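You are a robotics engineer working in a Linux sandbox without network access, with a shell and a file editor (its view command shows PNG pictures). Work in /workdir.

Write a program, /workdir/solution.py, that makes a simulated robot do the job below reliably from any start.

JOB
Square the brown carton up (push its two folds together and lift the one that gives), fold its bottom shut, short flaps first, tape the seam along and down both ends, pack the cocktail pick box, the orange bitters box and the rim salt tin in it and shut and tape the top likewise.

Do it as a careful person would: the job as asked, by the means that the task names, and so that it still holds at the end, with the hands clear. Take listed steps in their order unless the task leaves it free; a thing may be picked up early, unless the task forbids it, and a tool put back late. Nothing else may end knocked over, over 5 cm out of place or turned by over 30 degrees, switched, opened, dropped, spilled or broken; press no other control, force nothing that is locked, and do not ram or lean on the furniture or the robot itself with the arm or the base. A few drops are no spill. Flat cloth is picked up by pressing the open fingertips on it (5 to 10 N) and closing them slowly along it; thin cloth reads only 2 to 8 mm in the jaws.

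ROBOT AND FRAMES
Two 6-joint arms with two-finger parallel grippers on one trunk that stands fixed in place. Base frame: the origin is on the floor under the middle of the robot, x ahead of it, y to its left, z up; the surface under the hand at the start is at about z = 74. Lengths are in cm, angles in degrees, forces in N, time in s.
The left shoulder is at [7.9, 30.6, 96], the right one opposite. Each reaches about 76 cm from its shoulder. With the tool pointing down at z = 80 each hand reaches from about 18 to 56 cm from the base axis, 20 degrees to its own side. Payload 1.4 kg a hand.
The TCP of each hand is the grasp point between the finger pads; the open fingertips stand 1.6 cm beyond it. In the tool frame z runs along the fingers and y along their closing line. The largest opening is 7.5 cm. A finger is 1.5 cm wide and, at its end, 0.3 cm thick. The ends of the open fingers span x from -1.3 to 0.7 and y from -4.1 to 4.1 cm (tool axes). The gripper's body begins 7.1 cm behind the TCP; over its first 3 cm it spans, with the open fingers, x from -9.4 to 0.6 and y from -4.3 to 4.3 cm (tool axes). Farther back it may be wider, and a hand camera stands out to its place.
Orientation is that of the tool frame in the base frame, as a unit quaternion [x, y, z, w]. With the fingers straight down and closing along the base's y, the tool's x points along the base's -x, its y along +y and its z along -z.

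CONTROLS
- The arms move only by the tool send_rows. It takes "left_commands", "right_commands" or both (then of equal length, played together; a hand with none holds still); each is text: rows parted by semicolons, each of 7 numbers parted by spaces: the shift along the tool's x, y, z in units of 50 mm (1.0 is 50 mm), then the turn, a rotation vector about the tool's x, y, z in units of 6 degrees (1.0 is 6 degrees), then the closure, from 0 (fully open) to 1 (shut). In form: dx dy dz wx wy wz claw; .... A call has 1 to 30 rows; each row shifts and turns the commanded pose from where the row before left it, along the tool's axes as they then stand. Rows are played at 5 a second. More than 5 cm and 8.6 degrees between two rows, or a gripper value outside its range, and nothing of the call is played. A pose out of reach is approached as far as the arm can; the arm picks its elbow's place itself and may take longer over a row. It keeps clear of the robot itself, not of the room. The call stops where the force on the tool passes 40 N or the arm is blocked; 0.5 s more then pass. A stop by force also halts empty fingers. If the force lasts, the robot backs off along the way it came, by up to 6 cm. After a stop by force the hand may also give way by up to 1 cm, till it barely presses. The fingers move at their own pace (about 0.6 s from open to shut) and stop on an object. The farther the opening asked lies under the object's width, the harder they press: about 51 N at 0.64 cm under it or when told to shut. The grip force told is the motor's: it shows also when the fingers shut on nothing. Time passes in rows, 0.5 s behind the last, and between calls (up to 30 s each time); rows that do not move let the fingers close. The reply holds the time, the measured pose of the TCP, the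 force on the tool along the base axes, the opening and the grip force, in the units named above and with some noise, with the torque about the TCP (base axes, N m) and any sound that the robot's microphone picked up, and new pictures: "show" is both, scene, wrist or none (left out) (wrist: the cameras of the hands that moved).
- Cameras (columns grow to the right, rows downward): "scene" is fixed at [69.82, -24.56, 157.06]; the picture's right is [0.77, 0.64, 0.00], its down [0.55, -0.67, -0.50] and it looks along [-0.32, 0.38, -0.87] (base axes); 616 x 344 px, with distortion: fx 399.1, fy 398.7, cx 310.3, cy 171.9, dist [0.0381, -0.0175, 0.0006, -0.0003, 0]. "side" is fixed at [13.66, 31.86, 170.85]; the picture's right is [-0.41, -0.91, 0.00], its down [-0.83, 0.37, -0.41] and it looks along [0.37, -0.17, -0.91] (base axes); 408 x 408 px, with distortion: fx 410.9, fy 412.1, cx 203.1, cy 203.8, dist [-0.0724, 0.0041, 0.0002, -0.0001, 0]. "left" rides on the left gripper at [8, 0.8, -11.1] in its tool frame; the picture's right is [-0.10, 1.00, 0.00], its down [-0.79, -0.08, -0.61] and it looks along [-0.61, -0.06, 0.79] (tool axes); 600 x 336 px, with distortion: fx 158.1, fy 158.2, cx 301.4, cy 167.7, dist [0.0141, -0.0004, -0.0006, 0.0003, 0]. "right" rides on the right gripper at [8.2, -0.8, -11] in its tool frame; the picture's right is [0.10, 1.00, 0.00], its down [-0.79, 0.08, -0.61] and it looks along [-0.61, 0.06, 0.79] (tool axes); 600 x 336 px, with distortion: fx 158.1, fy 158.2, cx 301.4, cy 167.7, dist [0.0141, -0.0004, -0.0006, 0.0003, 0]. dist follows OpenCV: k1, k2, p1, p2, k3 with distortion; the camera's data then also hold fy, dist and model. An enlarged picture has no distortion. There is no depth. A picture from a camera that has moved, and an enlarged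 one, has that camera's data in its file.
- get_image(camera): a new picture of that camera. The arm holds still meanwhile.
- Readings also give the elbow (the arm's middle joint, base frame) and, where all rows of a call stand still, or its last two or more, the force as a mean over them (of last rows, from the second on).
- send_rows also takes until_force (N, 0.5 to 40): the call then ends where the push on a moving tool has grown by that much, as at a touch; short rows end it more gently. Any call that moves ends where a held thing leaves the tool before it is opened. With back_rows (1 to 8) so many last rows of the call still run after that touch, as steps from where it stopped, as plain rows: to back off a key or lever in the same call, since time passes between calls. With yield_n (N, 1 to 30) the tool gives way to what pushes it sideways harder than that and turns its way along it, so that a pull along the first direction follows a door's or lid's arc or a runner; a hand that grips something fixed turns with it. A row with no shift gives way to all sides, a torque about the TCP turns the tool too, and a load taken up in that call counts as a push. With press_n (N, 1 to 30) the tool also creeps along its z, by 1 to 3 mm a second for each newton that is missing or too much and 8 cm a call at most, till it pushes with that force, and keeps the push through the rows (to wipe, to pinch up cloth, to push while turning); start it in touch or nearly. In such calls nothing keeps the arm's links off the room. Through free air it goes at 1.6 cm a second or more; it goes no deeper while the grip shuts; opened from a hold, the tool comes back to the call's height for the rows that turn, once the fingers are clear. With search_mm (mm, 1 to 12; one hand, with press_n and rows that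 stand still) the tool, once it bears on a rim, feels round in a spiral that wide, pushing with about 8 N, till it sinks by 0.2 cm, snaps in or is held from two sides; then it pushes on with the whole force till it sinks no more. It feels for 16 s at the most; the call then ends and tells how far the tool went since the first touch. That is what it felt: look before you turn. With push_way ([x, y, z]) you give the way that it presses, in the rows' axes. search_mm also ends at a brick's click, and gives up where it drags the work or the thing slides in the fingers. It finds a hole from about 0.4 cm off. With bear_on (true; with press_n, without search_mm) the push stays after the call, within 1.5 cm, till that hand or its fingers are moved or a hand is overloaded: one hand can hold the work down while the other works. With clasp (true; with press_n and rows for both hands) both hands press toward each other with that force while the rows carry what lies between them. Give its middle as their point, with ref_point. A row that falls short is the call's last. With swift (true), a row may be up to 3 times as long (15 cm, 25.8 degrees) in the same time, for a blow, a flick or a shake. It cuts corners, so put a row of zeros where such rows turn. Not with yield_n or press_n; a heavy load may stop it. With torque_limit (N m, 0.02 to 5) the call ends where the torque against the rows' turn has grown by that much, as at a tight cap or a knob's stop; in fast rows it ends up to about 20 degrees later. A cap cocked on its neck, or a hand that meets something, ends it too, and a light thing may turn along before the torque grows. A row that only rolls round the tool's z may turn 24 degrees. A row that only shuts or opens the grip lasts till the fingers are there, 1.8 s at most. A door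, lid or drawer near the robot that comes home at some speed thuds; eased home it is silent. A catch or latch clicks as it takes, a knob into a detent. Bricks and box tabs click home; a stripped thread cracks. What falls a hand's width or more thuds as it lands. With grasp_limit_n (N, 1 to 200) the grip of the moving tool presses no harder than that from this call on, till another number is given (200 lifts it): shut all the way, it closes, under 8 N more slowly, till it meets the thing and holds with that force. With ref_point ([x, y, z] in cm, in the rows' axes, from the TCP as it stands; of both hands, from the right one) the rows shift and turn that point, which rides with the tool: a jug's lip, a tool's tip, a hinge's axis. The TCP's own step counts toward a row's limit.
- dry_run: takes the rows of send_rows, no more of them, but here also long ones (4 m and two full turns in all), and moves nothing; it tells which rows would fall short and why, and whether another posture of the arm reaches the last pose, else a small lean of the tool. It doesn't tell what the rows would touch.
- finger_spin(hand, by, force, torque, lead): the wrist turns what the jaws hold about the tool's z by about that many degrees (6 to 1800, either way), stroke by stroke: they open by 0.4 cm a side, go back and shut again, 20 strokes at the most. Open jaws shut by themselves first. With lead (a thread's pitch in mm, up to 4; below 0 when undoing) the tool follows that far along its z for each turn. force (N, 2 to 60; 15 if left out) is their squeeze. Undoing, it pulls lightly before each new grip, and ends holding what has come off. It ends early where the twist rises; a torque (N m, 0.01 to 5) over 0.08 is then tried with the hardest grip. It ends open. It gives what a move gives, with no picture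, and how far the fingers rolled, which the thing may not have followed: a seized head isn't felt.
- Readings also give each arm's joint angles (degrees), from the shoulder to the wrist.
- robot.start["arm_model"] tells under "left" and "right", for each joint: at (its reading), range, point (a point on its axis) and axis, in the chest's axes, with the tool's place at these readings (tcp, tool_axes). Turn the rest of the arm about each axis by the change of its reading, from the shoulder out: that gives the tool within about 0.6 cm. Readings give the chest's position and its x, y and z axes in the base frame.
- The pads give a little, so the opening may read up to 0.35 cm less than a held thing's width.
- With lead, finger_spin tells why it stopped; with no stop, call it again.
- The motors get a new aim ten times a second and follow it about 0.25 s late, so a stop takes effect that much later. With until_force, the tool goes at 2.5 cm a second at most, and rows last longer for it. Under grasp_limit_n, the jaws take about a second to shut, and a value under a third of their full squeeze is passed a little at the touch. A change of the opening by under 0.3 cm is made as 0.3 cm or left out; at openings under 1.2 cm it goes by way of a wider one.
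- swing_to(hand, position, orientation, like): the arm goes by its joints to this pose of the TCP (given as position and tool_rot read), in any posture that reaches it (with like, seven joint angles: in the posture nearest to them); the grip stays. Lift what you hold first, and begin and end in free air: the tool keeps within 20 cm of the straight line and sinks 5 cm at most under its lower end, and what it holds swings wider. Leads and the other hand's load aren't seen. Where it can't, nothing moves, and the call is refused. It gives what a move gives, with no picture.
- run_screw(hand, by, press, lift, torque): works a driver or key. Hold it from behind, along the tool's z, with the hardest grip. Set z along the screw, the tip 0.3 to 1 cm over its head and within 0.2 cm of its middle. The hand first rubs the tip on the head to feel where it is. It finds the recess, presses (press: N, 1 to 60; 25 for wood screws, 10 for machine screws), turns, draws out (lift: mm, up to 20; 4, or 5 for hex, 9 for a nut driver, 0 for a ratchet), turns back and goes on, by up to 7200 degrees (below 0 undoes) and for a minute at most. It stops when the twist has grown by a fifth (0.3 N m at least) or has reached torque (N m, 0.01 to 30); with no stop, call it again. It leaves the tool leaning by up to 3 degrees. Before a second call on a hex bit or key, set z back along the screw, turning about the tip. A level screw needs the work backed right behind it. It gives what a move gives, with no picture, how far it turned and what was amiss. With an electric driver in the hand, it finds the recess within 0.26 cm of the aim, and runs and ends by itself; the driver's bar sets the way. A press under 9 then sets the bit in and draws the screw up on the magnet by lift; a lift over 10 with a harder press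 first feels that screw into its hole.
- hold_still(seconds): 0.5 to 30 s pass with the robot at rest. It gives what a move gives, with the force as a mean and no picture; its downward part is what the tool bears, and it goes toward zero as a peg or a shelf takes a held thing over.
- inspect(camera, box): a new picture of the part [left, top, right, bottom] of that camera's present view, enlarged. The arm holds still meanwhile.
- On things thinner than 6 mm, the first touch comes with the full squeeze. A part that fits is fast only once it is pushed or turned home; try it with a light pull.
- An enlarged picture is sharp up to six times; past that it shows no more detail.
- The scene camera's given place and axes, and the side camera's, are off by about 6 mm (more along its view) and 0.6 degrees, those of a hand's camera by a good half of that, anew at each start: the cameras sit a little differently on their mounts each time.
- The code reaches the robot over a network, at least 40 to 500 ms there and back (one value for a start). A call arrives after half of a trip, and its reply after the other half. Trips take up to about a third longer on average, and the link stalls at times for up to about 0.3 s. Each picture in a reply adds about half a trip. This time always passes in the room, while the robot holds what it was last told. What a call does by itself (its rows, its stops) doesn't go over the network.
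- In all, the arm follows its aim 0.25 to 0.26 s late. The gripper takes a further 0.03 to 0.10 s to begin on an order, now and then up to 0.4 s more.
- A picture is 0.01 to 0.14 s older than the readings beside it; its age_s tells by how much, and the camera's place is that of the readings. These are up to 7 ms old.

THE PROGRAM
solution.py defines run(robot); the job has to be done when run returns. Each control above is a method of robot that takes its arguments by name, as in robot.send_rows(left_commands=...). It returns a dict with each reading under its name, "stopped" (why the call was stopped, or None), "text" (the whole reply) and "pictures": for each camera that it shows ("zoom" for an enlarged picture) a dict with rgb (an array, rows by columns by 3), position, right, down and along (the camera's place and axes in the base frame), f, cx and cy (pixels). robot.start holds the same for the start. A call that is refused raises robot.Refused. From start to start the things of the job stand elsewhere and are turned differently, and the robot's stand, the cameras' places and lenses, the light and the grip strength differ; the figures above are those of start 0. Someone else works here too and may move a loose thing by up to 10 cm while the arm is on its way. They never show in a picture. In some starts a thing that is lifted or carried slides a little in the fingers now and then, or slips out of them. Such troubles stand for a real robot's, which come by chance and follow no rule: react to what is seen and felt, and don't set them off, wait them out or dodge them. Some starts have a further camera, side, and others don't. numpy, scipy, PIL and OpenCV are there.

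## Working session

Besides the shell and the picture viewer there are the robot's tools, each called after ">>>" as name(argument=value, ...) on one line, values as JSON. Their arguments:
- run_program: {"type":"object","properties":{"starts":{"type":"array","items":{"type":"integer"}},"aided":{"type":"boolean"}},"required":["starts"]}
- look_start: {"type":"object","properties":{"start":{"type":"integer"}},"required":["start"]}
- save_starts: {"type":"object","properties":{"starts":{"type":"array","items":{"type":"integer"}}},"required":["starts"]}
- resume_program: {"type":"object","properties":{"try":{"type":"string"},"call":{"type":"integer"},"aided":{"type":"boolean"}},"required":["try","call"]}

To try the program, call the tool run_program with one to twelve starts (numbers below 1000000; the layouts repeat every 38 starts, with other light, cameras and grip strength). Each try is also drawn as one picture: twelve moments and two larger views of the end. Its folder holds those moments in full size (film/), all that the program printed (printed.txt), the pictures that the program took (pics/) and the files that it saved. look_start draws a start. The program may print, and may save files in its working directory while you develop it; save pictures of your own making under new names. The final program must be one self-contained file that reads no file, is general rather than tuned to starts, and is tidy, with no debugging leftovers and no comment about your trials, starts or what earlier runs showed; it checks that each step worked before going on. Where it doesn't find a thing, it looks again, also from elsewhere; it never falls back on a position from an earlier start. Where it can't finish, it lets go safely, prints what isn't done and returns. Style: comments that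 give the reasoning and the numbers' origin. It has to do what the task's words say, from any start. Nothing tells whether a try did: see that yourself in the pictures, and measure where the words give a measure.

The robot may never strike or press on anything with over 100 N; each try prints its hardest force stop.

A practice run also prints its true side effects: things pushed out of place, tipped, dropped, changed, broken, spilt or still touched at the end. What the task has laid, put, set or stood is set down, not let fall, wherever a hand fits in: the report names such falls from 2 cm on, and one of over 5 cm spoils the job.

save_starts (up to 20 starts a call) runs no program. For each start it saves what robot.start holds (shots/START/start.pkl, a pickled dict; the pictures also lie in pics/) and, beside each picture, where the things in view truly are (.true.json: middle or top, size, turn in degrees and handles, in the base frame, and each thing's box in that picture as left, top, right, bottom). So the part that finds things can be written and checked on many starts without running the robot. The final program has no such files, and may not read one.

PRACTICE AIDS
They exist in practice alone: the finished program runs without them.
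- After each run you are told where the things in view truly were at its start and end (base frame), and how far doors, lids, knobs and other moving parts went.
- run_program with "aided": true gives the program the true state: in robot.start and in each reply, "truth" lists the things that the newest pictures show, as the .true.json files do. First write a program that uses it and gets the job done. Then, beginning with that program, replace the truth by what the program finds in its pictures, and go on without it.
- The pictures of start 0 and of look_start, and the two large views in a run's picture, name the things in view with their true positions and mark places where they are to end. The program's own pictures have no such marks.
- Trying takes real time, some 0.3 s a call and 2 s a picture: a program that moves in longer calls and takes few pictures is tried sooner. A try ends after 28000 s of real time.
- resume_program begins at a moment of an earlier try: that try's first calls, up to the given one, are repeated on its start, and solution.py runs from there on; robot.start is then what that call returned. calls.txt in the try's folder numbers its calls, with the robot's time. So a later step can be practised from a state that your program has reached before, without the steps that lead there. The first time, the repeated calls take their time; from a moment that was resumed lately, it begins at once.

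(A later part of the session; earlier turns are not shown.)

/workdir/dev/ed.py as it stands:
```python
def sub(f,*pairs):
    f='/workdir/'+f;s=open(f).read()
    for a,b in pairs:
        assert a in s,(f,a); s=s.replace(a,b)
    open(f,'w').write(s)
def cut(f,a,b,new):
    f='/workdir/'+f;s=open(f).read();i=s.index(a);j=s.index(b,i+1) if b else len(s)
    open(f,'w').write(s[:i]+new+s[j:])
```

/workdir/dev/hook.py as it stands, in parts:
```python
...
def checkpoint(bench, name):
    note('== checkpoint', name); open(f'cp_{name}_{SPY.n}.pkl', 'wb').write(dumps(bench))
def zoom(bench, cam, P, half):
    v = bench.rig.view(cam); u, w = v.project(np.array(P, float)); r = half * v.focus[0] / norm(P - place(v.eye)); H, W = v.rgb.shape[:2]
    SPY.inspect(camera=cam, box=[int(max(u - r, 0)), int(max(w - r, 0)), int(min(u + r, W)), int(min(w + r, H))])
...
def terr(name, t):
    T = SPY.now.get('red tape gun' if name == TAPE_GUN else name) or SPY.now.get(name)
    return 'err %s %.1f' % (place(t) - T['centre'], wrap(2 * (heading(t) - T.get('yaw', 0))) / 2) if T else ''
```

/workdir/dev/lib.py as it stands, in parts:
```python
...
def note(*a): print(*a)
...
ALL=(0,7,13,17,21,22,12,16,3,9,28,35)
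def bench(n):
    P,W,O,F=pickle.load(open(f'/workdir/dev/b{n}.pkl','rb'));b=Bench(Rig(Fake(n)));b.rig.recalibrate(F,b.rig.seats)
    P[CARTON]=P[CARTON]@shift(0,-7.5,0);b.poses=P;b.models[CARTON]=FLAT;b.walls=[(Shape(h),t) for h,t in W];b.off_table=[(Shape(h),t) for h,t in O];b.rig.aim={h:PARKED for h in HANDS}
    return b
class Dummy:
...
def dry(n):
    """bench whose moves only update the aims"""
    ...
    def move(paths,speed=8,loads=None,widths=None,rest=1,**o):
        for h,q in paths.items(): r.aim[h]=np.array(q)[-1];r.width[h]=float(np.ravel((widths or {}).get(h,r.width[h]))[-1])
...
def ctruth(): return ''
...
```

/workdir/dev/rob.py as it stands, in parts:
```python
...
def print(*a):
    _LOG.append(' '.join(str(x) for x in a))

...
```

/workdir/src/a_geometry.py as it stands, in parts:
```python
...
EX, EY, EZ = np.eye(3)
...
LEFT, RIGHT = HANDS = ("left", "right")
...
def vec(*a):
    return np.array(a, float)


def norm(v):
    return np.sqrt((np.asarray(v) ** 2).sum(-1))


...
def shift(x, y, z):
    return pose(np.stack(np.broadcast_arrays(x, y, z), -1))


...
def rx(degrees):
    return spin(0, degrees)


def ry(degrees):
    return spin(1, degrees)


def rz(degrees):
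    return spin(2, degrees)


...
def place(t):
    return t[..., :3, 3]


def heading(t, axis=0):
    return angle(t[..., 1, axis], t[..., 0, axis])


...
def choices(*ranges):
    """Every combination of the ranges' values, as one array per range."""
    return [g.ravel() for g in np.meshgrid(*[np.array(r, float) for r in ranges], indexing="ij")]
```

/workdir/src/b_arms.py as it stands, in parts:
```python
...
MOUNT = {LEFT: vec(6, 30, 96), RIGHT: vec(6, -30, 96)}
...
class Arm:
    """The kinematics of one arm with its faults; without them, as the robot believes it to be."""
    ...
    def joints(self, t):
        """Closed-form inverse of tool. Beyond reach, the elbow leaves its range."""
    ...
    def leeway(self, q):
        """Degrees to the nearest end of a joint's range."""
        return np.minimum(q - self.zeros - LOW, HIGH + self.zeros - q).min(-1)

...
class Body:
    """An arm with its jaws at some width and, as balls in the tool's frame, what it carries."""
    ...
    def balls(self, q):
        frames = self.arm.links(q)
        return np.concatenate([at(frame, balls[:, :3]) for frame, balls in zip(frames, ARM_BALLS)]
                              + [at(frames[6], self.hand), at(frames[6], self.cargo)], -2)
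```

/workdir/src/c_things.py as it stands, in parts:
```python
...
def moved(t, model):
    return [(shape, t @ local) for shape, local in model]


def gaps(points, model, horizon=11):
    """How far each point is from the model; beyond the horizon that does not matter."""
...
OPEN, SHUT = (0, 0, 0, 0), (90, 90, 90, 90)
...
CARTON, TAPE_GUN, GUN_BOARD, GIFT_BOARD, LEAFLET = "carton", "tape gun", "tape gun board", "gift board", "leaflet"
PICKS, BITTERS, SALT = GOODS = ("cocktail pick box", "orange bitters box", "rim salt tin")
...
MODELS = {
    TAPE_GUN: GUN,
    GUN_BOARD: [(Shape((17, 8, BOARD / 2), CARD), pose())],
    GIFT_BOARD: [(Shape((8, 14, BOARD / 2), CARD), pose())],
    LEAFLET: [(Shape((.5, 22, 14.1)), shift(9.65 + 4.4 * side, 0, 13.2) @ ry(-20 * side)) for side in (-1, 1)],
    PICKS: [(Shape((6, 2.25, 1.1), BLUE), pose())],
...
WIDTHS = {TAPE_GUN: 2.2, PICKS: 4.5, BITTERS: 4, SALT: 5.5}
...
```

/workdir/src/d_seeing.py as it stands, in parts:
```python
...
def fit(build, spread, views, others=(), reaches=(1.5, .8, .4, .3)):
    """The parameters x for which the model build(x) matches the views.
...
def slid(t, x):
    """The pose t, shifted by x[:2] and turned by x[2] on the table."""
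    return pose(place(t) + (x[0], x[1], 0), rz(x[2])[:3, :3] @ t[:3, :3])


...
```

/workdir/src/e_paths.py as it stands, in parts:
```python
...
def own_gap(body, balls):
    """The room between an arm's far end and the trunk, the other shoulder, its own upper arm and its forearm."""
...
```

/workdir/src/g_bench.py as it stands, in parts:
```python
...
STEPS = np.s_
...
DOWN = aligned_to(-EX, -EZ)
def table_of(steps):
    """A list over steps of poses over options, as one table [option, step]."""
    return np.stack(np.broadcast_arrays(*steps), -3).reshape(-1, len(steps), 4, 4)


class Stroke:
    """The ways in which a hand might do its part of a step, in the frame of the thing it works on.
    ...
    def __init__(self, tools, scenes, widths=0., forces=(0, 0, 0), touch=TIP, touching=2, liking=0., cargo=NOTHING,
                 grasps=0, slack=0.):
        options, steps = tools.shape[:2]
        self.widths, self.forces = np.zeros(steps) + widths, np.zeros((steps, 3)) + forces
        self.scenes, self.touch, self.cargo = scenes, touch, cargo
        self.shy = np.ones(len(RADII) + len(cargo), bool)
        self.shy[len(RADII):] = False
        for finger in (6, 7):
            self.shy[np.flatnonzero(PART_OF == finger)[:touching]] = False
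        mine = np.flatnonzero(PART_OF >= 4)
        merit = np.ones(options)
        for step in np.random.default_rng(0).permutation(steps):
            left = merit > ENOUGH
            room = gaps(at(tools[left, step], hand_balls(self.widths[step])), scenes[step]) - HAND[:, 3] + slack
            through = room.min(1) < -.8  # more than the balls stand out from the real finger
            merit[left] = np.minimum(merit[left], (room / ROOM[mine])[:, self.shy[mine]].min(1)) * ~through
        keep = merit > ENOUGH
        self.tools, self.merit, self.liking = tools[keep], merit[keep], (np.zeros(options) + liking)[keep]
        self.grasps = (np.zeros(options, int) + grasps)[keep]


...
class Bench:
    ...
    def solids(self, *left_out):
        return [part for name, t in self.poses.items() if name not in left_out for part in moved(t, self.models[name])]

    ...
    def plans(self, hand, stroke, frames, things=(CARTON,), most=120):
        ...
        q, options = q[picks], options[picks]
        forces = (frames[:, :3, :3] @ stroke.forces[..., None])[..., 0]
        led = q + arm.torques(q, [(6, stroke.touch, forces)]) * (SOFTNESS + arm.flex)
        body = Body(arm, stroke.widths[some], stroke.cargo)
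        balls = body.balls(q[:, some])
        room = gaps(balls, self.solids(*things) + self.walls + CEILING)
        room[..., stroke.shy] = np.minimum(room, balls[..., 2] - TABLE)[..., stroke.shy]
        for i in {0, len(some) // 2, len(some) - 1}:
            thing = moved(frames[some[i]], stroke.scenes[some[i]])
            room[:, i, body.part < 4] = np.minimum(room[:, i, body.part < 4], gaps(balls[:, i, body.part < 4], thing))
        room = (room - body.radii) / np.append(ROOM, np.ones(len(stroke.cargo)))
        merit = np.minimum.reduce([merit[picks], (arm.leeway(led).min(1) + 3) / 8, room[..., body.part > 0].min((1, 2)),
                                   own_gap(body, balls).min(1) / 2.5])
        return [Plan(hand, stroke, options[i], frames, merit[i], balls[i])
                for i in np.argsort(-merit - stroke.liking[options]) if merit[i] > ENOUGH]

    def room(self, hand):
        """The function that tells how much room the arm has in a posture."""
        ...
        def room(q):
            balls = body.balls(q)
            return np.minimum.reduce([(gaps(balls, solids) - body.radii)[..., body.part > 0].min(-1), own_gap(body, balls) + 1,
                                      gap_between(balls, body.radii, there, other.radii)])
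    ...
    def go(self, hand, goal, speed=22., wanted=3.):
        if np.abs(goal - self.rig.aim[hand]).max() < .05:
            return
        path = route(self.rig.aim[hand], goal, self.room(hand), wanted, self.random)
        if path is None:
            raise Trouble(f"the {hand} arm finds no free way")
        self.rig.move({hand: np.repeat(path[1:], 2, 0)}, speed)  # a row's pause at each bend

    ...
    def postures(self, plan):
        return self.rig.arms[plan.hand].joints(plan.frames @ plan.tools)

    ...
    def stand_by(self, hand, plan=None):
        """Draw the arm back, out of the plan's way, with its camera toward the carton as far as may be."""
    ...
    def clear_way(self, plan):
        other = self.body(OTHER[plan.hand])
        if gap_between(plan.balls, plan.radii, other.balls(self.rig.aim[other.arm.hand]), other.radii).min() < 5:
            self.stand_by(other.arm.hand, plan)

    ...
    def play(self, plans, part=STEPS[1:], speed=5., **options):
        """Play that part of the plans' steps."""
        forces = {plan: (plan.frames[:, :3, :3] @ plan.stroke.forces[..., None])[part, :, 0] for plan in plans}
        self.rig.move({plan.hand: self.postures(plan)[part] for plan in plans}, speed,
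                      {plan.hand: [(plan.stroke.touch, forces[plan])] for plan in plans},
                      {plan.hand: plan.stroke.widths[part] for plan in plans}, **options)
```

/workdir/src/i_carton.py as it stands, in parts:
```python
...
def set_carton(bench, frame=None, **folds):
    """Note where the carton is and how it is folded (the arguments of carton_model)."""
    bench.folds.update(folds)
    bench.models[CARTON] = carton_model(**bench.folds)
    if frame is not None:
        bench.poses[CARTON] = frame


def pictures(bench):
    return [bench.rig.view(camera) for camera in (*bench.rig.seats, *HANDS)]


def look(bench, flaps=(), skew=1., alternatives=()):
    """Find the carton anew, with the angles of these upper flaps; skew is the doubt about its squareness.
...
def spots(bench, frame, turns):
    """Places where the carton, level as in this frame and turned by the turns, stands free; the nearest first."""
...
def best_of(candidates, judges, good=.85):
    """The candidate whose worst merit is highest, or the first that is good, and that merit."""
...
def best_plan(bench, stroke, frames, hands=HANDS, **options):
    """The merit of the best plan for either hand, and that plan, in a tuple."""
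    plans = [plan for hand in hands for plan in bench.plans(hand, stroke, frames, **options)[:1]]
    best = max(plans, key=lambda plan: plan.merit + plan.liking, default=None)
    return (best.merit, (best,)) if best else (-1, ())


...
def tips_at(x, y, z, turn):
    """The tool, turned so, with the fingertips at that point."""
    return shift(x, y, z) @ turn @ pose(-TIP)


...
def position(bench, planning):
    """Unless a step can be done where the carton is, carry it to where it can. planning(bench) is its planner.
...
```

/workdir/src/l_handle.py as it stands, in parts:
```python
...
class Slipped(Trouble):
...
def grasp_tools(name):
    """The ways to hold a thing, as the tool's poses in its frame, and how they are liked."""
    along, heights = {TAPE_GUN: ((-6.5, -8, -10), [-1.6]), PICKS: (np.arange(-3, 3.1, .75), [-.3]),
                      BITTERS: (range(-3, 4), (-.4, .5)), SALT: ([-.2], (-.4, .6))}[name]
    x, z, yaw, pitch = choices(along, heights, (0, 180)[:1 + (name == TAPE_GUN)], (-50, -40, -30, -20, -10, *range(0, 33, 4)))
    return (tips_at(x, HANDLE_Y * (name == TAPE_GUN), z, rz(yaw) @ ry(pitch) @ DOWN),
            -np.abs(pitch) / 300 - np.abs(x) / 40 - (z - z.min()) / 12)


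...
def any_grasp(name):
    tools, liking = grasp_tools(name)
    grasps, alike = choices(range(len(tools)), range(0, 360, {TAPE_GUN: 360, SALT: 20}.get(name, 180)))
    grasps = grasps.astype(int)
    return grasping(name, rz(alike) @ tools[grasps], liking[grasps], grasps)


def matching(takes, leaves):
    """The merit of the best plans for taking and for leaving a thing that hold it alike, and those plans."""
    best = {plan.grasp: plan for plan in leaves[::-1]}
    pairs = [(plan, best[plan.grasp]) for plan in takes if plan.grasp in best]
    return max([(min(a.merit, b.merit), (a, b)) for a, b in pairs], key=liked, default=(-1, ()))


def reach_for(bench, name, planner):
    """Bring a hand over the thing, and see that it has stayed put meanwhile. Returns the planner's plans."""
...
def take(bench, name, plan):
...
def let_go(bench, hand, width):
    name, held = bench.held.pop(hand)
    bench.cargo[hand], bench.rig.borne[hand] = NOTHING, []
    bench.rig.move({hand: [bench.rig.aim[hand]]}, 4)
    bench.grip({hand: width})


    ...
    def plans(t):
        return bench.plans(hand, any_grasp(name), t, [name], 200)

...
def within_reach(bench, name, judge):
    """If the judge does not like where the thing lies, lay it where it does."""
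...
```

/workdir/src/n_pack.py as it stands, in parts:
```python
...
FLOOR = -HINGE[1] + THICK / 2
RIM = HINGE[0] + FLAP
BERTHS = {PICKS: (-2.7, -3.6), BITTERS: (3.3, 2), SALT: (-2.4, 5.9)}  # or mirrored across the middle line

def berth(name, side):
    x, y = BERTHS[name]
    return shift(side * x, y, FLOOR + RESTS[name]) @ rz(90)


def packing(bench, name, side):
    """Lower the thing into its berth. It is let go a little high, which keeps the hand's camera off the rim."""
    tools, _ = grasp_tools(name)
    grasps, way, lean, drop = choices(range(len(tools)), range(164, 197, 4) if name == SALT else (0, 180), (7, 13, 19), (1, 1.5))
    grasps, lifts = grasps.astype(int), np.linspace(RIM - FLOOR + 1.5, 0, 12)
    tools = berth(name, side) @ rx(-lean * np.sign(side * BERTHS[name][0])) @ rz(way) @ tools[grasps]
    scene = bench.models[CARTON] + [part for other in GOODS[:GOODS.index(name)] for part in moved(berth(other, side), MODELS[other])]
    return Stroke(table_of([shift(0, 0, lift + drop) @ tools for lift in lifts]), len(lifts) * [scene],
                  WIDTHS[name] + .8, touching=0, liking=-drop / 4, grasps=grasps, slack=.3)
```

```bash
cd /workdir && cat > /tmp/a.py <<'E'
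import sys;sys.path.insert(0,'/workdir/dev')
from lib import *
a=Arm(LEFT)
print('leeway vs r (cols 20..56) for tip z, outward tilt')
for z in (77,82,88,95):
  for tilt in (-25,-12,0,12,25):
    r=np.arange(20,60,4.);t=tips_at(6+r,30,z,ry(-tilt)@DOWN);t2=tips_at(6+r,30,z,ry(-tilt)@rz(90)@DOWN)
    print(z,tilt,np.int32(a.leeway(a.joints(t))),np.int32(a.leeway(a.joints(t2))))
print(a.joints(tips_at(40,30,77,DOWN)))
E
python3 /tmp/a.py
```

```text
leeway vs r (cols 20..56) for tip z, outward tilt
77 -25 [  34   28   22   14    3  -30  -96 -167 -242 -323] [  35   30   25   18   11    0  -35 -101 -172 -247]
77 -12 [  47   43   38   32   25   15  -15  -79 -149 -223] [  37   36   35   34   31   24   14  -15  -79 -147]
77 0 [  34   44   54   49   44   37   29    8  -62 -129] [ 25  34  36  35  34  34  33  29  11 -58]
77 12 [ 22  31  41  51  62  57  51  43  21 -39] [14 22 31 36 35 34 34 33 33 23]
77 25 [ 9 18 26 36 46 57 68 68 53 34] [ 1  9 17 26 36 35 34 33 33 32]
82 -25 [  24   20   14    6   -4  -38 -104 -174 -250 -330] [  24   21   16   10    3   -8  -45 -111 -182 -257]
82 -12 [  36   33   29   23   17    7  -26  -91 -160 -234] [  36   34   31   27   22   15    6  -27  -91 -160]
82 0 [  39   45   43   39   34   28   20  -12  -75 -143] [ 31  38  36  35  34  34  29  20  -3 -72]
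82 12 [ 28  36  46  55  52  48  42  35  13 -54] [20 27 36 36 35 34 34 33 33 16]
82 25 [16 23 31 40 50 60 64 59 49 29] [ 8 15 22 30 36 35 34 33 33 32]
88 -25 [  12    8    3   -4  -16  -56 -122 -193 -268 -349] [  11    8    4    0   -8  -24  -67 -133 -204 -279]
88 -12 [  22   20   17   12    5   -5  -50 -114 -184 -258] [  21   20   18   15   10    4   -7  -53 -117 -186]
88 0 [  32   31   30   27   23   17    7  -39 -102 -169] [ 30  32  31  30  27  23  17   7 -35 -98]
88 12 [ 38  42  43  42  39  36  30  22 -19 -81] [ 30  37  38  36  35  34  34  32  24 -13]
88 25 [27 33 40 48 57 55 52 48 40 16] [20 25 31 37 36 35 34 33 33 32]
95 -25 [  -2   -5  -11  -19  -35  -92 -158 -228 -304 -384] [  -4   -6  -10  -15  -25  -46 -107 -173 -243 -319]
95 -12 [   6    5    2   -2  -10  -32  -91 -156 -225 -299] [   5    4    3    0   -4  -13  -37  -96 -160 -229]
95 0 [  15   15   14   12    7    0  -25  -83 -146 -214] [  13   15   15   14   12    7    0  -22  -80 -142]
95 12 [  23   26   26   26   24   20   14   -1  -64 -126] [ 22  25  28  28  28  26  22  16   5 -56]
95 25 [ 32  37  40  41  41  40  37  32  22 -32] [30 37 39 37 36 35 34 33 33 27]
[  0.    36.72 102.22  41.06   0.     0.  ]
```

```bash
cd /workdir && cat > /tmp/e.py <<'E'
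import sys;sys.path.insert(0,'/workdir/dev')
from ed import *
cut('src/n_pack.py','def packing(',None,'''def packing(bench, name, side):
    """Lower the thing on the middle line, then swing it out to its berth.

    Above the rim the hand may be tilted, since the arm cannot hold it upright so high. The thing
    is let go a little above the floor, which keeps the hand's camera off the rim.
    """
    tools, goal = grasp_tools(name)[0], berth(name, side)
    ways, yaws = ([180], (8, 14, 20)) if name == SALT else ((0, 180), [0])
    grasps, way, yaw, lean, drop, entry = choices(np.flatnonzero(tools[:, 0, 2] < 0), ways, yaws, (7, 13, 19), (1, 1.5), range(0, 360, 60))
    grasps, steps, outward = grasps.astype(int), [], np.sign(goal[0, 3])
    for lift in np.linspace(RIM - FLOOR + 2.5, 0, 12):
        out, high = np.interp(lift, (2.5, 9), (1, 0)), np.interp(lift, (11, 19), (0, 1))
        steps.append(shift(goal[0, 3] * out, goal[1, 3] * (1 - high / 2), goal[2, 3] + lift + drop)
                     @ rz(entry) @ rx(18 * high) @ rz(-entry) @ ry(-outward * out * lean)
                     @ rz(90 + way - outward * out * yaw) @ tools[grasps])
    scene = bench.models[CARTON] + [part for other in GOODS[:GOODS.index(name)] for part in moved(berth(other, side), MODELS[other])]
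    return Stroke(table_of(steps), len(steps) * [scene], WIDTHS[name] + .8, touching=0, liking=-drop / 4, grasps=grasps, slack=.3)
''')
E
python3 /tmp/e.py; cat > /tmp/a.py <<'E'
import sys;sys.path.insert(0,'/workdir/dev')
from lib import *
b=dry(0);set_carton(b,shift(38,10,79.22),opening=90,upper=OPEN,lower=SHUT)
S={}
for name in GOODS:
    t0=time.time();s=packing(b,name,1);T,L=grasp_tools(name);print(name,len(s.tools),len(set(s.grasps)),s.merit.max(),time.time()-t0);S[name,1]=s;S[name,-1]=packing(b,name,-1)
b.poses={CARTON:b.poses[CARTON]};b.walls=[];t0=time.time()
for x,y in ((30,0),(36,0),(42,0),(30,12),(36,12),(42,12),(42,24)):
  print(x,y,end=': ')
  for h in range(-90,90,15):
    m=max((min(best_plan(b,S[n,side],shift(x,y,79.22)@rz(h+w),[LEFT],most=30)[0] for n in GOODS)) for side in (1,-1) for w in (0,180))
    print('%4.1f'%m,end=' ')
  print()
print(time.time()-t0)
for n in ALL:
  b=bench(n);print(n,[(np.int32(place(b.poses[k])[:2]),round(heading(b.poses[k]))) for k in (CARTON,GIFT_BOARD)+GOODS])
E
python3 /tmp/a.py | sed 's/array//g;s/, dtype=int32//g'
```

```text
cocktail pick box 372 17 0.7826315270981655 0.6803460121154785
orange bitters box 540 30 0.8283381546351138 0.8671257495880127
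rim salt tin 144 5 0.7662639689166841 0.3297877311706543
30 0: -1.0 -1.0 -1.0 -1.0 -1.0 -1.0 -1.0 -1.0 -1.0 -1.0 -1.0 -1.0 
36 0: -1.0 -1.0 -1.0 -1.0 -1.0 -1.0 -1.0 -1.0 -1.0 -1.0 -1.0 -1.0 
42 0: -1.0 -1.0 -1.0 -1.0 -1.0 -1.0 -1.0 -1.0 -1.0 -1.0 -1.0 -1.0 
30 12: -1.0 -1.0 -1.0 -1.0 -1.0 -1.0 -1.0 -1.0 -1.0 -1.0 -1.0 -1.0 
36 12: -1.0 -1.0 -1.0 -1.0 -1.0 -1.0 -1.0 -1.0 -1.0 -1.0 -1.0 -1.0 
42 12: -1.0 -1.0 -1.0 -1.0 -1.0 -1.0 -1.0 -1.0 -1.0 -1.0 -1.0 -1.0 
42 24: -1.0 -1.0 -1.0 -1.0 -1.0 -1.0 -1.0 -1.0 -1.0 -1.0 -1.0 -1.0 
5.924641132354736
0 [(([39,  5]), -15), (([40, 45]), -141), (([41, 44]), -141), (([46, 37]), -141), (([35, 52]), -141)]
7 [(([46,  1]), 40), (([38, 35]), 94), (([38, 35]), 94), (([29, 35]), 94), (([47, 36]), 94)]
13 [(([ 34, -10]), 0), (([40, 26]), -94), (([41, 26]), -94), (([50, 25]), -94), (([32, 26]), -94)]
17 [(([30, -4]), 20), (([43, 29]), 69), (([42, 29]), 69), (([34, 32]), 69), (([51, 26]), 69)]
21 [(([34,  4]), 0), (([43, 39]), -80), (([43, 40]), -80), (([52, 41]), -80), (([34, 38]), -80)]
22 [(([47,  1]), -9), (([64, 38]), 140), (([64, 38]), 140), (([58, 31]), 140), (([70, 45]), 140)]
12 [(([37, 20]), 46), (([14, 52]), 42), (([13, 52]), 42), (([ 7, 59]), 42), (([19, 45]), 42)]
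16 [(([34, 23]), 30), (([ 8, 54]), -136), (([ 8, 53]), -136), (([14, 47]), -136), (([ 2, 60]), -136)]
3 [(([ 29, -20]), -49), (([58, -1]), -112), (([58, -1]), -112), (([67, -4]), -112), (([50,  2]), -112)]
9 [(([ 20, -21]), -49), (([48, -1]), 33), (([48, -1]), 33), (([43,  6]), 33), (([53, -9]), 33)]
28 [(([ 32, -31]), -54), (([ 59, -10]), 17), (([ 59, -10]), 17), (([56, -1]), 17), (([ 62, -19]), 17)]
35 [(([ 21, -24]), -35), (([44,  3]), 16), (([44,  3]), 16), (([42, 12]), 16), (([47, -5]), 16)]
```

```bash
cd /workdir && cat > /tmp/a.py <<'E'
import sys;sys.path.insert(0,'/workdir/dev')
from lib import *
b=dry(0);set_carton(b,shift(38,10,79.22),opening=90,upper=OPEN,lower=SHUT)
S={(n,s):packing(b,n,s) for n in GOODS for s in (1,)}
b.poses={CARTON:b.poses[CARTON]};b.walls=[];t0=time.time()
print(' '*11,*['%4d'%h for h in range(-180,180,15)])
for r in (28,34,40,46):
 for n in GOODS:
  print(r,n[:6],end=' : ')
  for h in range(-180,180,15):
    m=best_plan(b,S[n,1],shift(6+r,30,79.22)@rz(h),[LEFT])[0]
    print('%4.1f'%m if m>0 else '   .',end=' ')
  print()
for n in GOODS:
  s=S[n,1];q=b.rig.arms[LEFT].joints(shift(40,30,79.22)@s.tools);l=b.rig.arms[LEFT].leeway(q).min(1);i=l.argmax();print(n,l[i],np.int32(q[i,[0,5,-1]]))
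  body=Body(b.rig.arms[LEFT],5);B=body.balls(q[i]);print(own_gap(body,B),(gaps(B,moved(shift(40,30,79.22),b.models[CARTON]))-body.radii)[:,body.part<4].min(1))
E
python3 /tmp/a.py | sed 's/array//g;s/, dtype=int32//g'
```

```text
            -180 -165 -150 -135 -120 -105  -90  -75  -60  -45  -30  -15    0   15   30   45   60   75   90  105  120  135  150  165
28 cockta :  0.6  0.4    .    .    .    .    .    .    .    .    .    .    .    .    .    .    .    .    .    .    .    .  0.7  0.6 
28 orange :    .    .    .    .    .    .  0.3  0.2  0.3  0.3  0.7  0.8  0.8  0.5  0.5  0.3  0.3  0.2  0.3    .    .    .    .    . 
28 rim sa :  0.7  0.6    .    .    .    .    .    .    .    .    .    .    .    .    .    .  0.3  0.4  0.5  0.5  0.5  0.5  0.6  0.6 
34 cockta :  0.6  0.4    .    .    .    .    .    .    .    .    .    .    .    .    .    .    .    .    .    .    .    .  0.5  0.7 
34 orange :    .    .    .    .    .    .  0.3  0.3  0.3  0.3  0.4  0.8  0.8  0.5  0.5  0.3  0.3  0.3  0.3    .    .    .    .    . 
34 rim sa :  0.7  0.6    .    .    .    .    .    .    .    .    .    .    .    .    .    .  0.3  0.4  0.5  0.5  0.5  0.5  0.6  0.6 
40 cockta :  0.6  0.4  0.2    .    .    .    .    .    .    .    .    .    .    .    .    .    .    .    .    .    .    .  0.4  0.7 
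40 orange :    .    .    .    .    .    .  0.3  0.3  0.3  0.3  0.5  0.8  0.8  0.5  0.5  0.3  0.3  0.3  0.3    .    .    .    .    . 
40 rim sa :  0.7  0.6    .    .    .    .    .    .    .    .    .    .    .    .    .    .  0.3  0.4  0.5  0.5  0.5  0.5  0.6  0.6 
46 cockta :  0.6  0.4  0.2    .    .    .    .    .    .    .    .    .    .    .    .    .    .    .    .    .    .    .  0.2  0.8 
46 orange :    .    .    .    .    .    .    .    .    .    .  0.3  0.8  0.8  0.5  0.5    .    .    .    .    .    .    .    .    . 
46 rim sa :  0.7  0.6    .    .    .    .    .    .    .    .    .    .    .    .    .    .  0.3  0.3  0.3  0.3  0.5  0.5  0.5  0.6 
cocktail pick box 34.62015779205069 [[  9   5 107  56 -21 -78]
 [  9  24 107  54 -27 -79]
 [  9  42 108  47 -25 -79]]
[8.49 8.43 8.32 8.21 8.1  8.01 8.01 8.05 8.1  8.14 8.17 8.17] [94.2  94.2  94.2  94.2  94.2   5.12  3.33  1.11 -1.13 -2.98 -2.98 -2.98]
orange bitters box 32.48114342599601 [[ -7   3 105  58  12  81]
 [ -9  21 104  57  19  80]
 [ -9  30 125   9  22  80]]
[9.06 8.99 8.89 8.78 8.68 8.59 8.59 8.52 8.46 8.39 8.35 8.35] [94.2  94.2  94.2  94.2  94.2  94.2   5.94  4.75  3.51  2.26  0.95 -0.34]
rim salt tin 28.194958907078757 [[ -6   1 102  62   8  82]
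 [ -5  19 103  60  15  84]
 [ -5  34 108  48  14  76]]
[9.33 9.27 9.17 9.06 8.95 8.85 8.85 8.87 8.89 8.92 8.94 8.94] [94.2  94.2  94.2  94.2  94.2  94.2  94.2   6.07  3.91  1.72 -0.34 -2.13]
```

```bash
cd /workdir && cat > /tmp/e.py <<'E'
import sys;sys.path.insert(0,'/workdir/dev')
from ed import *
sub('src/n_pack.py',("(-2.7, -3.6), BITTERS: (3.3, 2), SALT: (-2.4, 5.9)","(-3.2, -3.5), BITTERS: (2.3, 2), SALT: (-3.3, 6.1)"),("(8, 14, 20)","(11, 17, 23)"),("(7, 13, 19)","vec(-6, 0, 6) + {PICKS: 21, BITTERS: 9, SALT: 10}[name]"))
E
python3 /tmp/e.py; sed -i '/^for n in GOODS:/,$d' /tmp/a.py; echo "for n in GOODS:
  for p in b.plans(LEFT,S[n,1],shift(44,30,79.22)@rz(170))[:30:6]:
    g=grasp_tools(n)[0][p.grasp];t=p.tools[-1]@inv(g);print(n[:6],'%.2f %.2f'%(p.merit,S[n,1].merit.max()),t[2,3]-FLOOR-RESTS[n],round(heading(t)),'lean',round(angle(t[0,2],t[2,2])),'tip',at(g,TIP),'pitch',round(angle(-g[0,2],-g[2,2])))" >> /tmp/a.py; python3 /tmp/a.py
```

```text
            -180 -165 -150 -135 -120 -105  -90  -75  -60  -45  -30  -15    0   15   30   45   60   75   90  105  120  135  150  165
28 cockta :  0.6  0.5    .    .    .    .    .    .    .    .    .    .    .    .    .    .    .    .    .    .    .    .  0.7  0.7 
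28 orange :    .    .    .  0.4  0.4  0.3  0.3  0.3  0.3  0.3  0.7  0.8  0.7  0.5  0.5  0.3  0.3    .  0.2    .    .    .    .    . 
28 rim sa :  0.6  0.4    .    .    .    .    .    .    .    .    .    .    .    .    .    .    .  0.3  0.4  0.4  0.4  0.5  0.6  0.6 
34 cockta :  0.7  0.4    .    .    .    .    .    .    .    .    .    .    .    .    .    .    .    .    .    .    .    .  0.5  0.7 
34 orange :    .    .    .  0.4  0.4  0.3  0.3  0.3  0.3  0.3  0.5  0.8  0.7  0.5  0.5  0.3  0.2  0.4  0.3  0.3    .    .    .    . 
34 rim sa :  0.6  0.4    .    .    .    .    .    .    .    .    .    .    .    .    .    .    .  0.3  0.4  0.4  0.4  0.5  0.6  0.6 
40 cockta :  0.7  0.5  0.2    .    .    .    .    .    .    .    .    .    .    .    .    .    .    .    .    .    .    .  0.3  0.8 
40 orange :    .    .    .  0.4  0.4  0.3  0.3  0.3  0.3  0.3  0.4  0.8  0.8  0.5  0.5  0.3  0.3  0.3  0.3  0.3  0.4  0.4    .    . 
40 rim sa :  0.6  0.4    .    .    .    .    .    .    .    .    .    .    .    .    .    .    .  0.3  0.4  0.4  0.4  0.5  0.6  0.6 
46 cockta :  0.7  0.5  0.2    .    .    .    .    .    .    .    .    .    .    .    .    .    .    .    .    .    .    .  0.2  0.8 
46 orange :    .    .    .    .    .    .    .    .    .    .  0.3  0.8  0.8  0.5  0.5  0.3  0.3  0.3  0.3  0.3  0.3  0.3  0.4  0.3 
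46 rim sa :  0.6  0.3    .    .    .    .    .    .    .    .    .    .    .    .    .    .    .  0.3  0.4  0.4  0.4  0.4  0.5  0.6 
cockta 0.67 0.79 0.9999999999999996 90 lean 21 tip [ 2.25  0.   -0.3 ] pitch 8
cockta 0.73 0.79 1.4999999999999996 90 lean 21 tip [ 1.5  0.  -0.3] pitch 12
cockta 0.67 0.79 1.4999999999999996 90 lean 21 tip [ 2.25  0.   -0.3 ] pitch 8
cockta 0.50 0.79 1.0 90 lean 21 tip [ 3.   0.  -0.3] pitch 4
cockta 0.50 0.79 1.5000000000000004 90 lean 15 tip [ 3.   0.  -0.3] pitch 4
rim sa 0.62 0.62 1.4999999999999996 -67 lean 10 tip [-0.2  0.   0.6] pitch 16
rim sa 0.49 0.62 1.4999999999999996 -67 lean 10 tip [-0.2  0.   0.6] pitch 12
rim sa 0.45 0.62 1.4999999999999996 -67 lean 10 tip [-0.2  0.   0.6] pitch 20
rim sa 0.41 0.62 1.5 -67 lean 10 tip [-0.2  0.   0.6] pitch 8
rim sa 0.30 0.62 1.5 -67 lean 4 tip [-0.2  0.   0.6] pitch 16
```

```bash
cd /workdir && cat > /tmp/e.py <<'E'
import sys;sys.path.insert(0,'/workdir/dev')
from ed import *
sub('src/n_pack.py',("(-3.2, -3.5), BITTERS: (2.3, 2), SALT: (-3.3, 6.1)","(-3.2, -3.5), BITTERS: (2.1, 2), SALT: (-3.4, 6.1)"),("BITTERS: 9, SALT: 10","BITTERS: 8, SALT: 11"))
sub('src/g_bench.py',("self.scenes, self.touch, self.cargo = scenes, touch, cargo","self.scenes, self.touch, self.cargo, self.slack = scenes, touch, cargo, slack"),
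("""            thing = moved(frames[some[i]], stroke.scenes[some[i]])
            room[:, i, body.part < 4] = np.minimum(room[:, i, body.part < 4], gaps(balls[:, i, body.part < 4], thing))
""","""            thing, links = moved(frames[some[i]], stroke.scenes[some[i]]), body.part < 4
            slack = 3 * stroke.slack  # the links' balls are coarser than the hand's
            room[:, i, links] = np.minimum(room[:, i, links], gaps(balls[:, i, links], thing) + slack)
"""))
sub('src/l_handle.py',("(range(-3, 4), (-.4, .5))","(range(-3, 4), (-.4, .7))"))
E
python3 /tmp/e.py;  python3 /tmp/a.py
```

```text
            -180 -165 -150 -135 -120 -105  -90  -75  -60  -45  -30  -15    0   15   30   45   60   75   90  105  120  135  150  165
28 cockta :  0.8  0.5  0.5  0.3    .    .    .    .    .    .    .    .    .    .    .    .    .    .    .    .    .    .  0.7  0.8 
28 orange :    .    .  0.3  0.5  0.4  0.5  0.5  0.5  0.5  0.5  0.8  1.0  0.9  0.7  0.7  0.5  0.5  0.5  0.5  0.5  0.4  0.3  0.3  0.5 
28 rim sa :  0.6  0.3    .    .    .    .    .    .    .    .    .    .    .    .    .    .    .  0.3  0.4  0.4  0.5  0.5  0.6  0.6 
34 cockta :  0.8  0.7  0.4  0.3    .    .    .    .    .    .    .    .    .    .    .    .    .    .    .    .    .    .  0.5  0.8 
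34 orange :    .    .  0.4  0.5  0.4  0.5  0.5  0.5  0.5  0.5  0.5  1.0  0.9  0.8  0.7  0.5  0.5  0.5  0.5  0.5  0.4  0.3  0.5  0.5 
34 rim sa :  0.6  0.3    .    .    .    .    .    .    .    .    .    .    .    .    .    .    .  0.3  0.4  0.4  0.5  0.5  0.6  0.6 
40 cockta :  0.8  0.7  0.4  0.4    .    .    .    .    .    .    .    .    .    .    .    .    .    .    .    .    .    .  0.3  0.8 
40 orange :  0.5    .  0.5  0.5  0.4  0.5  0.5  0.5  0.5  0.5  0.5  1.0  0.9  0.8  0.7  0.5  0.5  0.5  0.5  0.5  0.4  0.5  0.5  0.5 
40 rim sa :  0.6  0.3    .    .    .    .    .    .    .    .    .    .    .    .    .    .    .  0.3  0.4  0.4  0.5  0.5  0.6  0.6 
46 cockta :  0.8  0.6  0.4    .    .    .    .    .    .    .    .    .    .    .    .    .    .    .    .    .    .    .  0.2  0.8 
46 orange :  0.5  0.5  0.5    .    .    .    .    .    .    .  0.3  1.0  0.9  0.7  0.5  0.4  0.4  0.4  0.4  0.4  0.4  0.4  0.3  0.5 
46 rim sa :  0.6  0.2    .    .    .    .    .    .    .    .    .    .    .    .    .    .    .  0.4  0.4  0.4  0.4  0.4  0.5  0.6 
cockta 0.79 0.79 0.9999999999999996 90 lean 21 tip [ 1.5  0.  -0.3] pitch 12
cockta 0.79 0.79 1.4999999999999996 90 lean 21 tip [ 1.5  0.  -0.3] pitch 12
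cockta 0.55 0.79 1.0 90 lean 21 tip [ 0.   0.  -0.3] pitch 16
cockta 0.67 0.79 1.4999999999999996 90 lean 21 tip [ 2.25  0.   -0.3 ] pitch 8
cockta 0.50 0.79 1.0000000000000004 90 lean 15 tip [ 3.   0.  -0.3] pitch 4
orange 0.47 1.00 0.9999999999999996 -90 lean -2 tip [0.  0.  0.7] pitch 12
rim sa 0.61 0.61 1.5 -67 lean 11 tip [-0.2  0.   0.6] pitch 16
rim sa 0.48 0.61 1.5 -67 lean 11 tip [-0.2  0.   0.6] pitch 12
rim sa 0.30 0.61 0.9999999999999996 -67 lean 5 tip [-0.2  0.   0.6] pitch 16
rim sa 0.40 0.61 1.5 -67 lean 11 tip [-0.2  0.   0.6] pitch 8
rim sa 0.33 0.61 1.4999999999999996 -67 lean 5 tip [-0.2  0.   0.6] pitch 16
```

```bash
cd /workdir && cat >> src/n_pack.py <<'E'


def packing_planner(bench):
    """The planner for the goods that are still out. In place of plans, it tells how the berths are best laid out."""
    layouts = [(0, bench.side)] if bench.packed else list(itertools.product((0, 180), (1, -1)))
    names = [name for name in GOODS if name not in bench.packed]
    strokes = {side: [packing(bench, name, side) for name in names] for _, side in layouts[:2]}
    # A hand that is far from the goods needs them passed over.
    weights = {hand: .7 if norm(place(bench.poses[GIFT_BOARD]) - MOUNT[hand]) > 66 else 1 for hand in HANDS}

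    def plan(frame):
        def judge(index, layout):
            hand, (turn, side) = layout
            return weights[hand] * best_plan(bench, strokes[side][index], frame @ rz(turn), [hand], most=400)[0]

        layout, merit = best_of(itertools.product(HANDS, layouts), [functools.partial(judge, i) for i in range(len(names))])
        return (merit, layout[1]) if layout else (-1, layouts[0])
    return plan


def put_in(bench, name):
    turn, bench.side = position(bench, packing_planner)(bench.poses[CARTON])[1]
    turn_frame(bench, turn)
    stroke = packing(bench, name, bench.side)
    packs = {hand: bench.plans(hand, stroke, bench.poses[CARTON], most=999) for hand in HANDS}

    def planner(t):
        return max([matching(bench.plans(hand, any_grasp(name), t, [name], 999), packs[hand]) for hand in HANDS], key=liked)

    within_reach(bench, name, lambda t: planner(t)[0])
    taking, plan = reach_for(bench, name, planner)
    take(bench, name, taking)
    bench.clear_way(plan)
    bench.go(plan.hand, bench.postures(plan)[0], 15)
    look(bench)
    plan.frames = np.broadcast_to(bench.poses[CARTON], plan.tools.shape)
    bench.rig.move({plan.hand: bench.postures(plan)}, 6)
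    note(ctruth())
    let_go(bench, plan.hand, plan.stroke.widths[-1])
    note(ctruth())
    bench.play([plan], STEPS[::-1], 7)
    bench.packed[name] = berth(name, bench.side)
    views = look(bench)
    t = bench.poses[CARTON] @ berth(name, bench.side)
    x, share, count = fit(lambda x: moved(slid(t, x), MODELS[name]), (2, 2, 10), views, bench.solids())
    note('packed', name, x, share, count, terr(name, slid(t, x)))
E
cat > /tmp/e.py <<'E'
import sys;sys.path.insert(0,'/workdir/dev')
from ed import *
sub('src/i_carton.py',('''def pictures(bench):''','''def turn_frame(bench, turn):
    """Count the carton's walls from its other side, if the turn is 180 degrees."""
    set_carton(bench, bench.poses[CARTON] @ rz(turn), upper=np.roll(bench.folds["upper"], turn // 90))


def pictures(bench):'''))
E
python3 /tmp/e.py; cat > dev/t22.py <<'E'
from lib import *
import lib,re
N=[int(a) for a in sys.argv[2:]] or [a for a in ALL if a not in(9,35)][int(sys.argv[1])::2]
lib.fit=lambda *a:(np.zeros(3),1,99);lib.terr=lambda *a:''
for n in N:
    b=dry(n);t0=time.time();L=[];lib.note=lambda *a:L.append(' '.join('%.2f'%x if isinstance(x,float) else str(x) for x in a if not isinstance(x,list)))
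    set_carton(b,shift(*({3:(37,-22),28:(37,-22),12:(42,8),16:(42,8)}.get(n,(44,3))),79.22)@rz(-44),opening=90,upper=OPEN,lower=SHUT)
    set_carton(b,spots(b,b.poses[CARTON],range(-90,90,10))[0])
    try:
        for name in GOODS: put_in(b,name);L.append('<%.0fs>'%(time.time()-t0))
    except Trouble as e: L.append(repr(e).upper())
    print(n,re.sub(r'array|np.float64|[\[\]()]| it\b|cocktail |orange |rim salt | box|ition',"",'|'.join(x for x in L if x and not x.startswith('packed'))).replace('1.00','1').replace('  ',' '),'%.0fs'%(time.time()-t0),flush=True)
E
cd dev; (timeout 550 python3 t22.py 0 > /tmp/o0 2>&1 & timeout 550 python3 t22.py 1 > /tmp/o1 2>&1; wait); cat /tmp/o0 /tmp/o1
```

```text
0 take pick 0.79 left|<12s>|take bitters 0.46 left|<17s>|take tin 0.61 left|<19s> 19s
13 pos 0.40 0.48 41., 3., -54, -54|take pick 0.79 left|<267s>|pos 0.40 0.48 44., 3., -224, -234|fetch bitters 0.43 0.48 -8., -2., 0., 30.0|take bitters 0.43 left|<462s>|pos 0.40 0.61 41., 3., -234, -234|carry 1|take tin 0.61 left|<480s> 480s
21 take pick 0.79 left|<13s>|take bitters 0.46 left|<18s>|take tin 0.61 left|<20s> 20s
12 take pick 0.79 left|<11s>|take bitters 0.46 left|<17s>|take tin 0.61 left|<19s> 19s
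7 take pick 0.79 left|<12s>|take bitters 0.46 left|<17s>|take tin 0.61 left|<18s> 18s
17 take pick 0.79 left|<13s>|take bitters 0.46 left|<18s>|take tin 0.61 left|<20s> 20s
22 fetch pick -1 0.79 -14. ,  8. , -0.9, 0.0|take pick 1 left|take pick 0.79 left|<12s>|fetch bitters -1 0.48 -4., 0., 0., -14.999999999999986|take bitters 1 left|take bitters 0.48 left|<100s>|fetch tin -1 0.61 -12., -4.,  0., 0.0|take tin 1 left|take tin 0.61 left|<111s> 111s
16 take pick 0.79 left|<13s>|take bitters 0.46 left|<18s>|take tin 0.61 left|<21s> 21s
28 pos -1 0.48 38., -24., -14, -44|carry 0.91|fetch pick -1 0.20 False|SLIPPED'THE COCKTAIL PICK BOX HAS BEEN MOVED' 239s
```

```bash
cd /workdir/dev && cat > w5.py <<'E'
def main(bench):
    for name in GOODS:
        if name in bench.packed: continue
        put_in(bench,name);checkpoint(bench,name.split()[1])
    for h in HANDS: bench.stand_by(h)
    for c in bench.rig.seats: zoom(bench,c,place(bench.poses[CARTON]),17)
_lg=let_go
def let_go(bench,hand,w):
    for c in bench.rig.seats: zoom(bench,c,place(bench.poses[CARTON])+6*EZ,19)
    _lg(bench,hand,w)
E
./B w5.py 052 flipped
```

```text
/workdir/runs/052_start0/cp_flipped_320.pkl
```

>>> resume_program(try="052_start0", call=320, aided=true)

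```text
start 0: the program ran to its end; ended at 1143 s after 122 calls; force stops 0; side effects: none; picture: runs/053_start0/film.png
truly, at the start (base frame, cm): brown carton middle [41.3, 12.3, 74.2], turned -105.0 degrees; cocktail pick box middle [41.1, 44.8, 76.0], turned -141.0 degrees; brown carton inside top [37.0, 13.5, 81.8], turned -105.0 degrees; orange bitters box middle [46.7, 37.8, 76.9], turned -141.0 degrees; rim salt tin middle [35.3, 52.0, 76.8], turned -141.0 degrees; brown carton back bottom flap middle [28.8, 0.1, 75.1], turned to 0.0 degrees (shut 90.0, open 0.0); brown carton back wall middle [37.4, -2.2, 75.1], turned to 178.0 degrees (shut 90.0, open 0.0); gift board middle [40.8, 45.2, 74.4], turned -141.0 degrees; brown carton front bottom flap middle [32.7, 14.6, 74.2], turned to 0.0 degrees (shut 90.0, open 0.0); brown carton back top flap middle [46.0, -4.5, 75.1], turned to 0.0 degrees (shut 90.0, open 0.0); brown carton left bottom flap middle [33.9, 17.4, 74.8], turned to 0.0 degrees (shut 90.0, open 0.0); brown carton left wall middle [42.1, 15.2, 74.8], turned to 2.0 degrees (shut 90.0, open 0.0); brown carton front top flap middle [49.9, 10.0, 74.2], turned to 0.0 degrees (shut 90.0, open 0.0); brown carton left top flap middle [50.3, 13.0, 74.8], turned to 0.0 degrees (shut 90.0, open 0.0); red tape gun middle [45.7, -29.5, 77.8], turned -17.0 degrees; tape gun board middle [46.1, -29.9, 74.4], turned -107.0 degrees
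truly, at the end (base frame, cm): brown carton middle [43.1, 7.2, 79.2], turned -109.0 degrees; cocktail pick box middle [38.0, 5.4, 75.8], turned -109.0 degrees; brown carton inside top [35.9, 9.8, 74.8], turned -109.0 degrees; orange bitters box middle [34.8, 12.3, 76.7], turned 71.0 degrees; rim salt tin middle [41.7, 13.7, 76.6], turned 124.0 degrees; brown carton back top flap middle [28.4, 11.7, 88.1], turned to 0.1 degrees (shut 90.0, open 0.0); brown carton left top flap middle [39.3, 19.5, 87.7], turned to 1.3 degrees (shut 90.0, open 0.0); brown carton right top flap middle [32.3, -0.5, 87.7], turned to 1.4 degrees (shut 90.0, open 0.0); brown carton front top flap middle [43.1, 7.2, 88.1], turned to 0.9 degrees (shut 90.0, open 0.0); brown carton back wall middle [28.4, 11.7, 79.2], turned to 92.6 degrees (shut 90.0, open 0.0); brown carton left wall middle [39.3, 19.5, 79.2], turned to 87.4 degrees (shut 90.0, open 0.0); brown carton right wall middle [32.2, -0.6, 79.2], turned to 87.4 degrees (shut 90.0, open 0.0); brown carton back bottom flap middle [32.0, 10.4, 74.2], turned to 90.3 degrees (shut 90.0, open 0.0); brown carton left bottom flap middle [38.2, 15.9, 74.6], turned to 90.0 degrees (shut 90.0, open 0.0); brown carton right bottom flap middle [33.3, 3.0, 74.6], turned to 90.0 degrees (shut 90.0, open 0.0); brown carton front bottom flap middle [39.5, 8.5, 74.2], turned to 90.3 degrees (shut 90.0, open 0.0)
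truly, parts that move: brown carton back bottom flap turns from 90 (shut) to 0 (open) degrees: 0 at the start, 0 to 90.5 on the way, 90.3 at the end; brown carton back wall turns from 90 (shut) to 0 (open) degrees: 178 at the start, 92.6 to 178 on the way, 92.6 at the end; brown carton front bottom flap turns from 90 (shut) to 0 (open) degrees: 0 at the start, 0 to 90.4 on the way, 90.3 at the end; brown carton back top flap turns from 90 (shut) to 0 (open) degrees: 0 at the start, -0.4 to 0.1 on the way, 0.1 at the end; brown carton left bottom flap turns from 90 (shut) to 0 (open) degrees: 0 at the start, 0 to 97.9 on the way, 90 at the end; brown carton left wall turns from 90 (shut) to 0 (open) degrees: 2 at the start, 2 to 87.4 on the way, 87.4 at the end; brown carton front top flap turns from 90 (shut) to 0 (open) degrees: 0 at the start, 0 to 1.8 on the way, 0.9 at the end; brown carton left top flap turns from 90 (shut) to 0 (open) degrees: 0 at the start, 0 to 5 on the way, 1.3 at the end
```

```bash
cd /workdir/dev && ./F zoom 4 | cut -c1-170; python3 -c "
import cv2;print(cv2.imread('/workdir/view/p.png').shape)"
```

```text
/workdir/runs/053_start0
320 position -1 0.58 (([32., 9.]), -4, 46)
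320 carry it 1.00 ['left', 'right']
326 look 0.75 1 [-0.3 0.1] 91.73 [] err [-0.8 -0.3 0. ] 0.9 |C 49.9 9.5 79.2 y -44.0 t 90 W 87 b 94 95 90 90 t 1 1 1 0
329 |C 40.4 11.1 80.0 y -79.0 t 89 W 87 b 94 95 90 90 t 1 1 1 0
335 look 0.74 4 [0.4 0.2] 92.00 [] err [-0.8 -0.2 0. ] 0.9 |C 40.4 11.2 79.2 y -79.0 t 90 W 87 b 94 95 90 90 t 1 1 1 0
335 position -1 0.48 (([35., 9.]), -19, 11)
335 carry it 1.00 ['left', 'right']
341 look 0.66 1 [-0. -0.1] 92.35 [] err [-0.9 -0.2 0. ] 1.0 |C 40.4 11.2 79.2 y -79.0 t 90 W 87 b 94 95 90 90 t 1 1 1 0
344 |C 43.3 7.0 79.3 y -110.0 t 90 W 87 b 94 94 90 90 t 1 1 1 0
350 look 0.77 4 [0.1 0.1] 92.99 [] err [-0.8 -0.2 0. ] 1.0 |C 43.2 7.0 79.2 y -110.0 t 90 W 87 b 94 94 90 90 t 1 1 1 0
350 take cocktail pick box 0.69 left
356 locate cocktail pick box 0.67 1 err [-1.1 0.1 0. ] -0.4
365 look 0.76 1 [0. 0.] 93.13 [] err [-0.8 -0.2 0. ] 1.0 |C 43.2 7.0 79.2 y -110.0 t 90 W 87 b 94 94 90 90 t 1 1 1 0
367 |C 43.2 7.0 79.2 y -110.0 t 90 W 87 b 94 91 90 90 t 1 1 1 0
373 |C 43.2 7.0 79.2 y -110.0 t 90 W 87 b 94 90 90 90 t 1 1 1 0
379 look 0.75 1 [0. 0.] 93.26 [] err [-0.8 -0.2 0. ] 1.0 |C 43.2 7.0 79.2 y -110.0 t 90 W 87 b 94 90 90 90 t 1 1 1 0
379 packed cocktail pick box [0.3 0.2 0.6] 0.84 54 err [-0.9 -0.3 0. ] -0.6
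379 == checkpoint pick
379 take orange bitters box 0.47 left
385 locate orange bitters box 0.75 1 err [-0.9 0.1 0. ] -0.1
395 look 0.69 1 [-0. -0.1] 93.48 [] err [-0.9 -0.3 0. ] 1.0 |C 43.2 7.0 79.2 y -110.0 t 90 W 87 b 94 90 90 90 t 1 1 1 0
396 |C 43.2 7.0 79.2 y -110.0 t 90 W 87 b 94 90 90 90 t 1 1 1 0
402 |C 43.2 7.0 79.2 y -110.0 t 90 W 87 b 90 90 90 90 t 1 1 1 0
407 look 0.66 1 [0. 0.1] 92.97 [] err [-0.8 -0.2 0. ] 0.9 |C 43.2 7.0 79.2 y -110.0 t 90 W 87 b 90 90 90 90 t 1 1 1 0
407 packed orange bitters box [0.5 0.1 0.3] 0.83 85 err [-0.8 -0.3 0. ] 0.5
407 == checkpoint bitters
407 take rim salt tin 0.61 left
413 locate rim salt tin 0.61 1 err [-1. 0. 0.] -36.9
422 look 0.69 1 [-0. -0.1] 93.32 [] err [-0.9 -0.3 0. ] 1.0 |C 43.2 7.0 79.2 y -110.0 t 90 W 87 b 90 90 90 90 t 1 1 1 0
424 |C 43.2 7.0 79.2 y -110.0 t 90 W 87 b 90 90 90 90 t 1 1 1 0
430 |C 43.1 7.2 79.2 y -109.0 t 90 W 87 b 90 90 90 90 t 1 1 1 0
436 look 0.72 1 [-0.1 0.2] 92.95 [] err [-0.9 -0.3 0. ] 0.9 |C 43.1 7.2 79.2 y -109.0 t 90 W 87 b 90 90 90 90 t 1 1 1 0
436 packed rim salt tin [ 0.8 -0.4 -0.9] 0.46 19 err [-0.7 -0.3 0. ] -54.2
436 == checkpoint salt
8
(816, 2464, 3)
```

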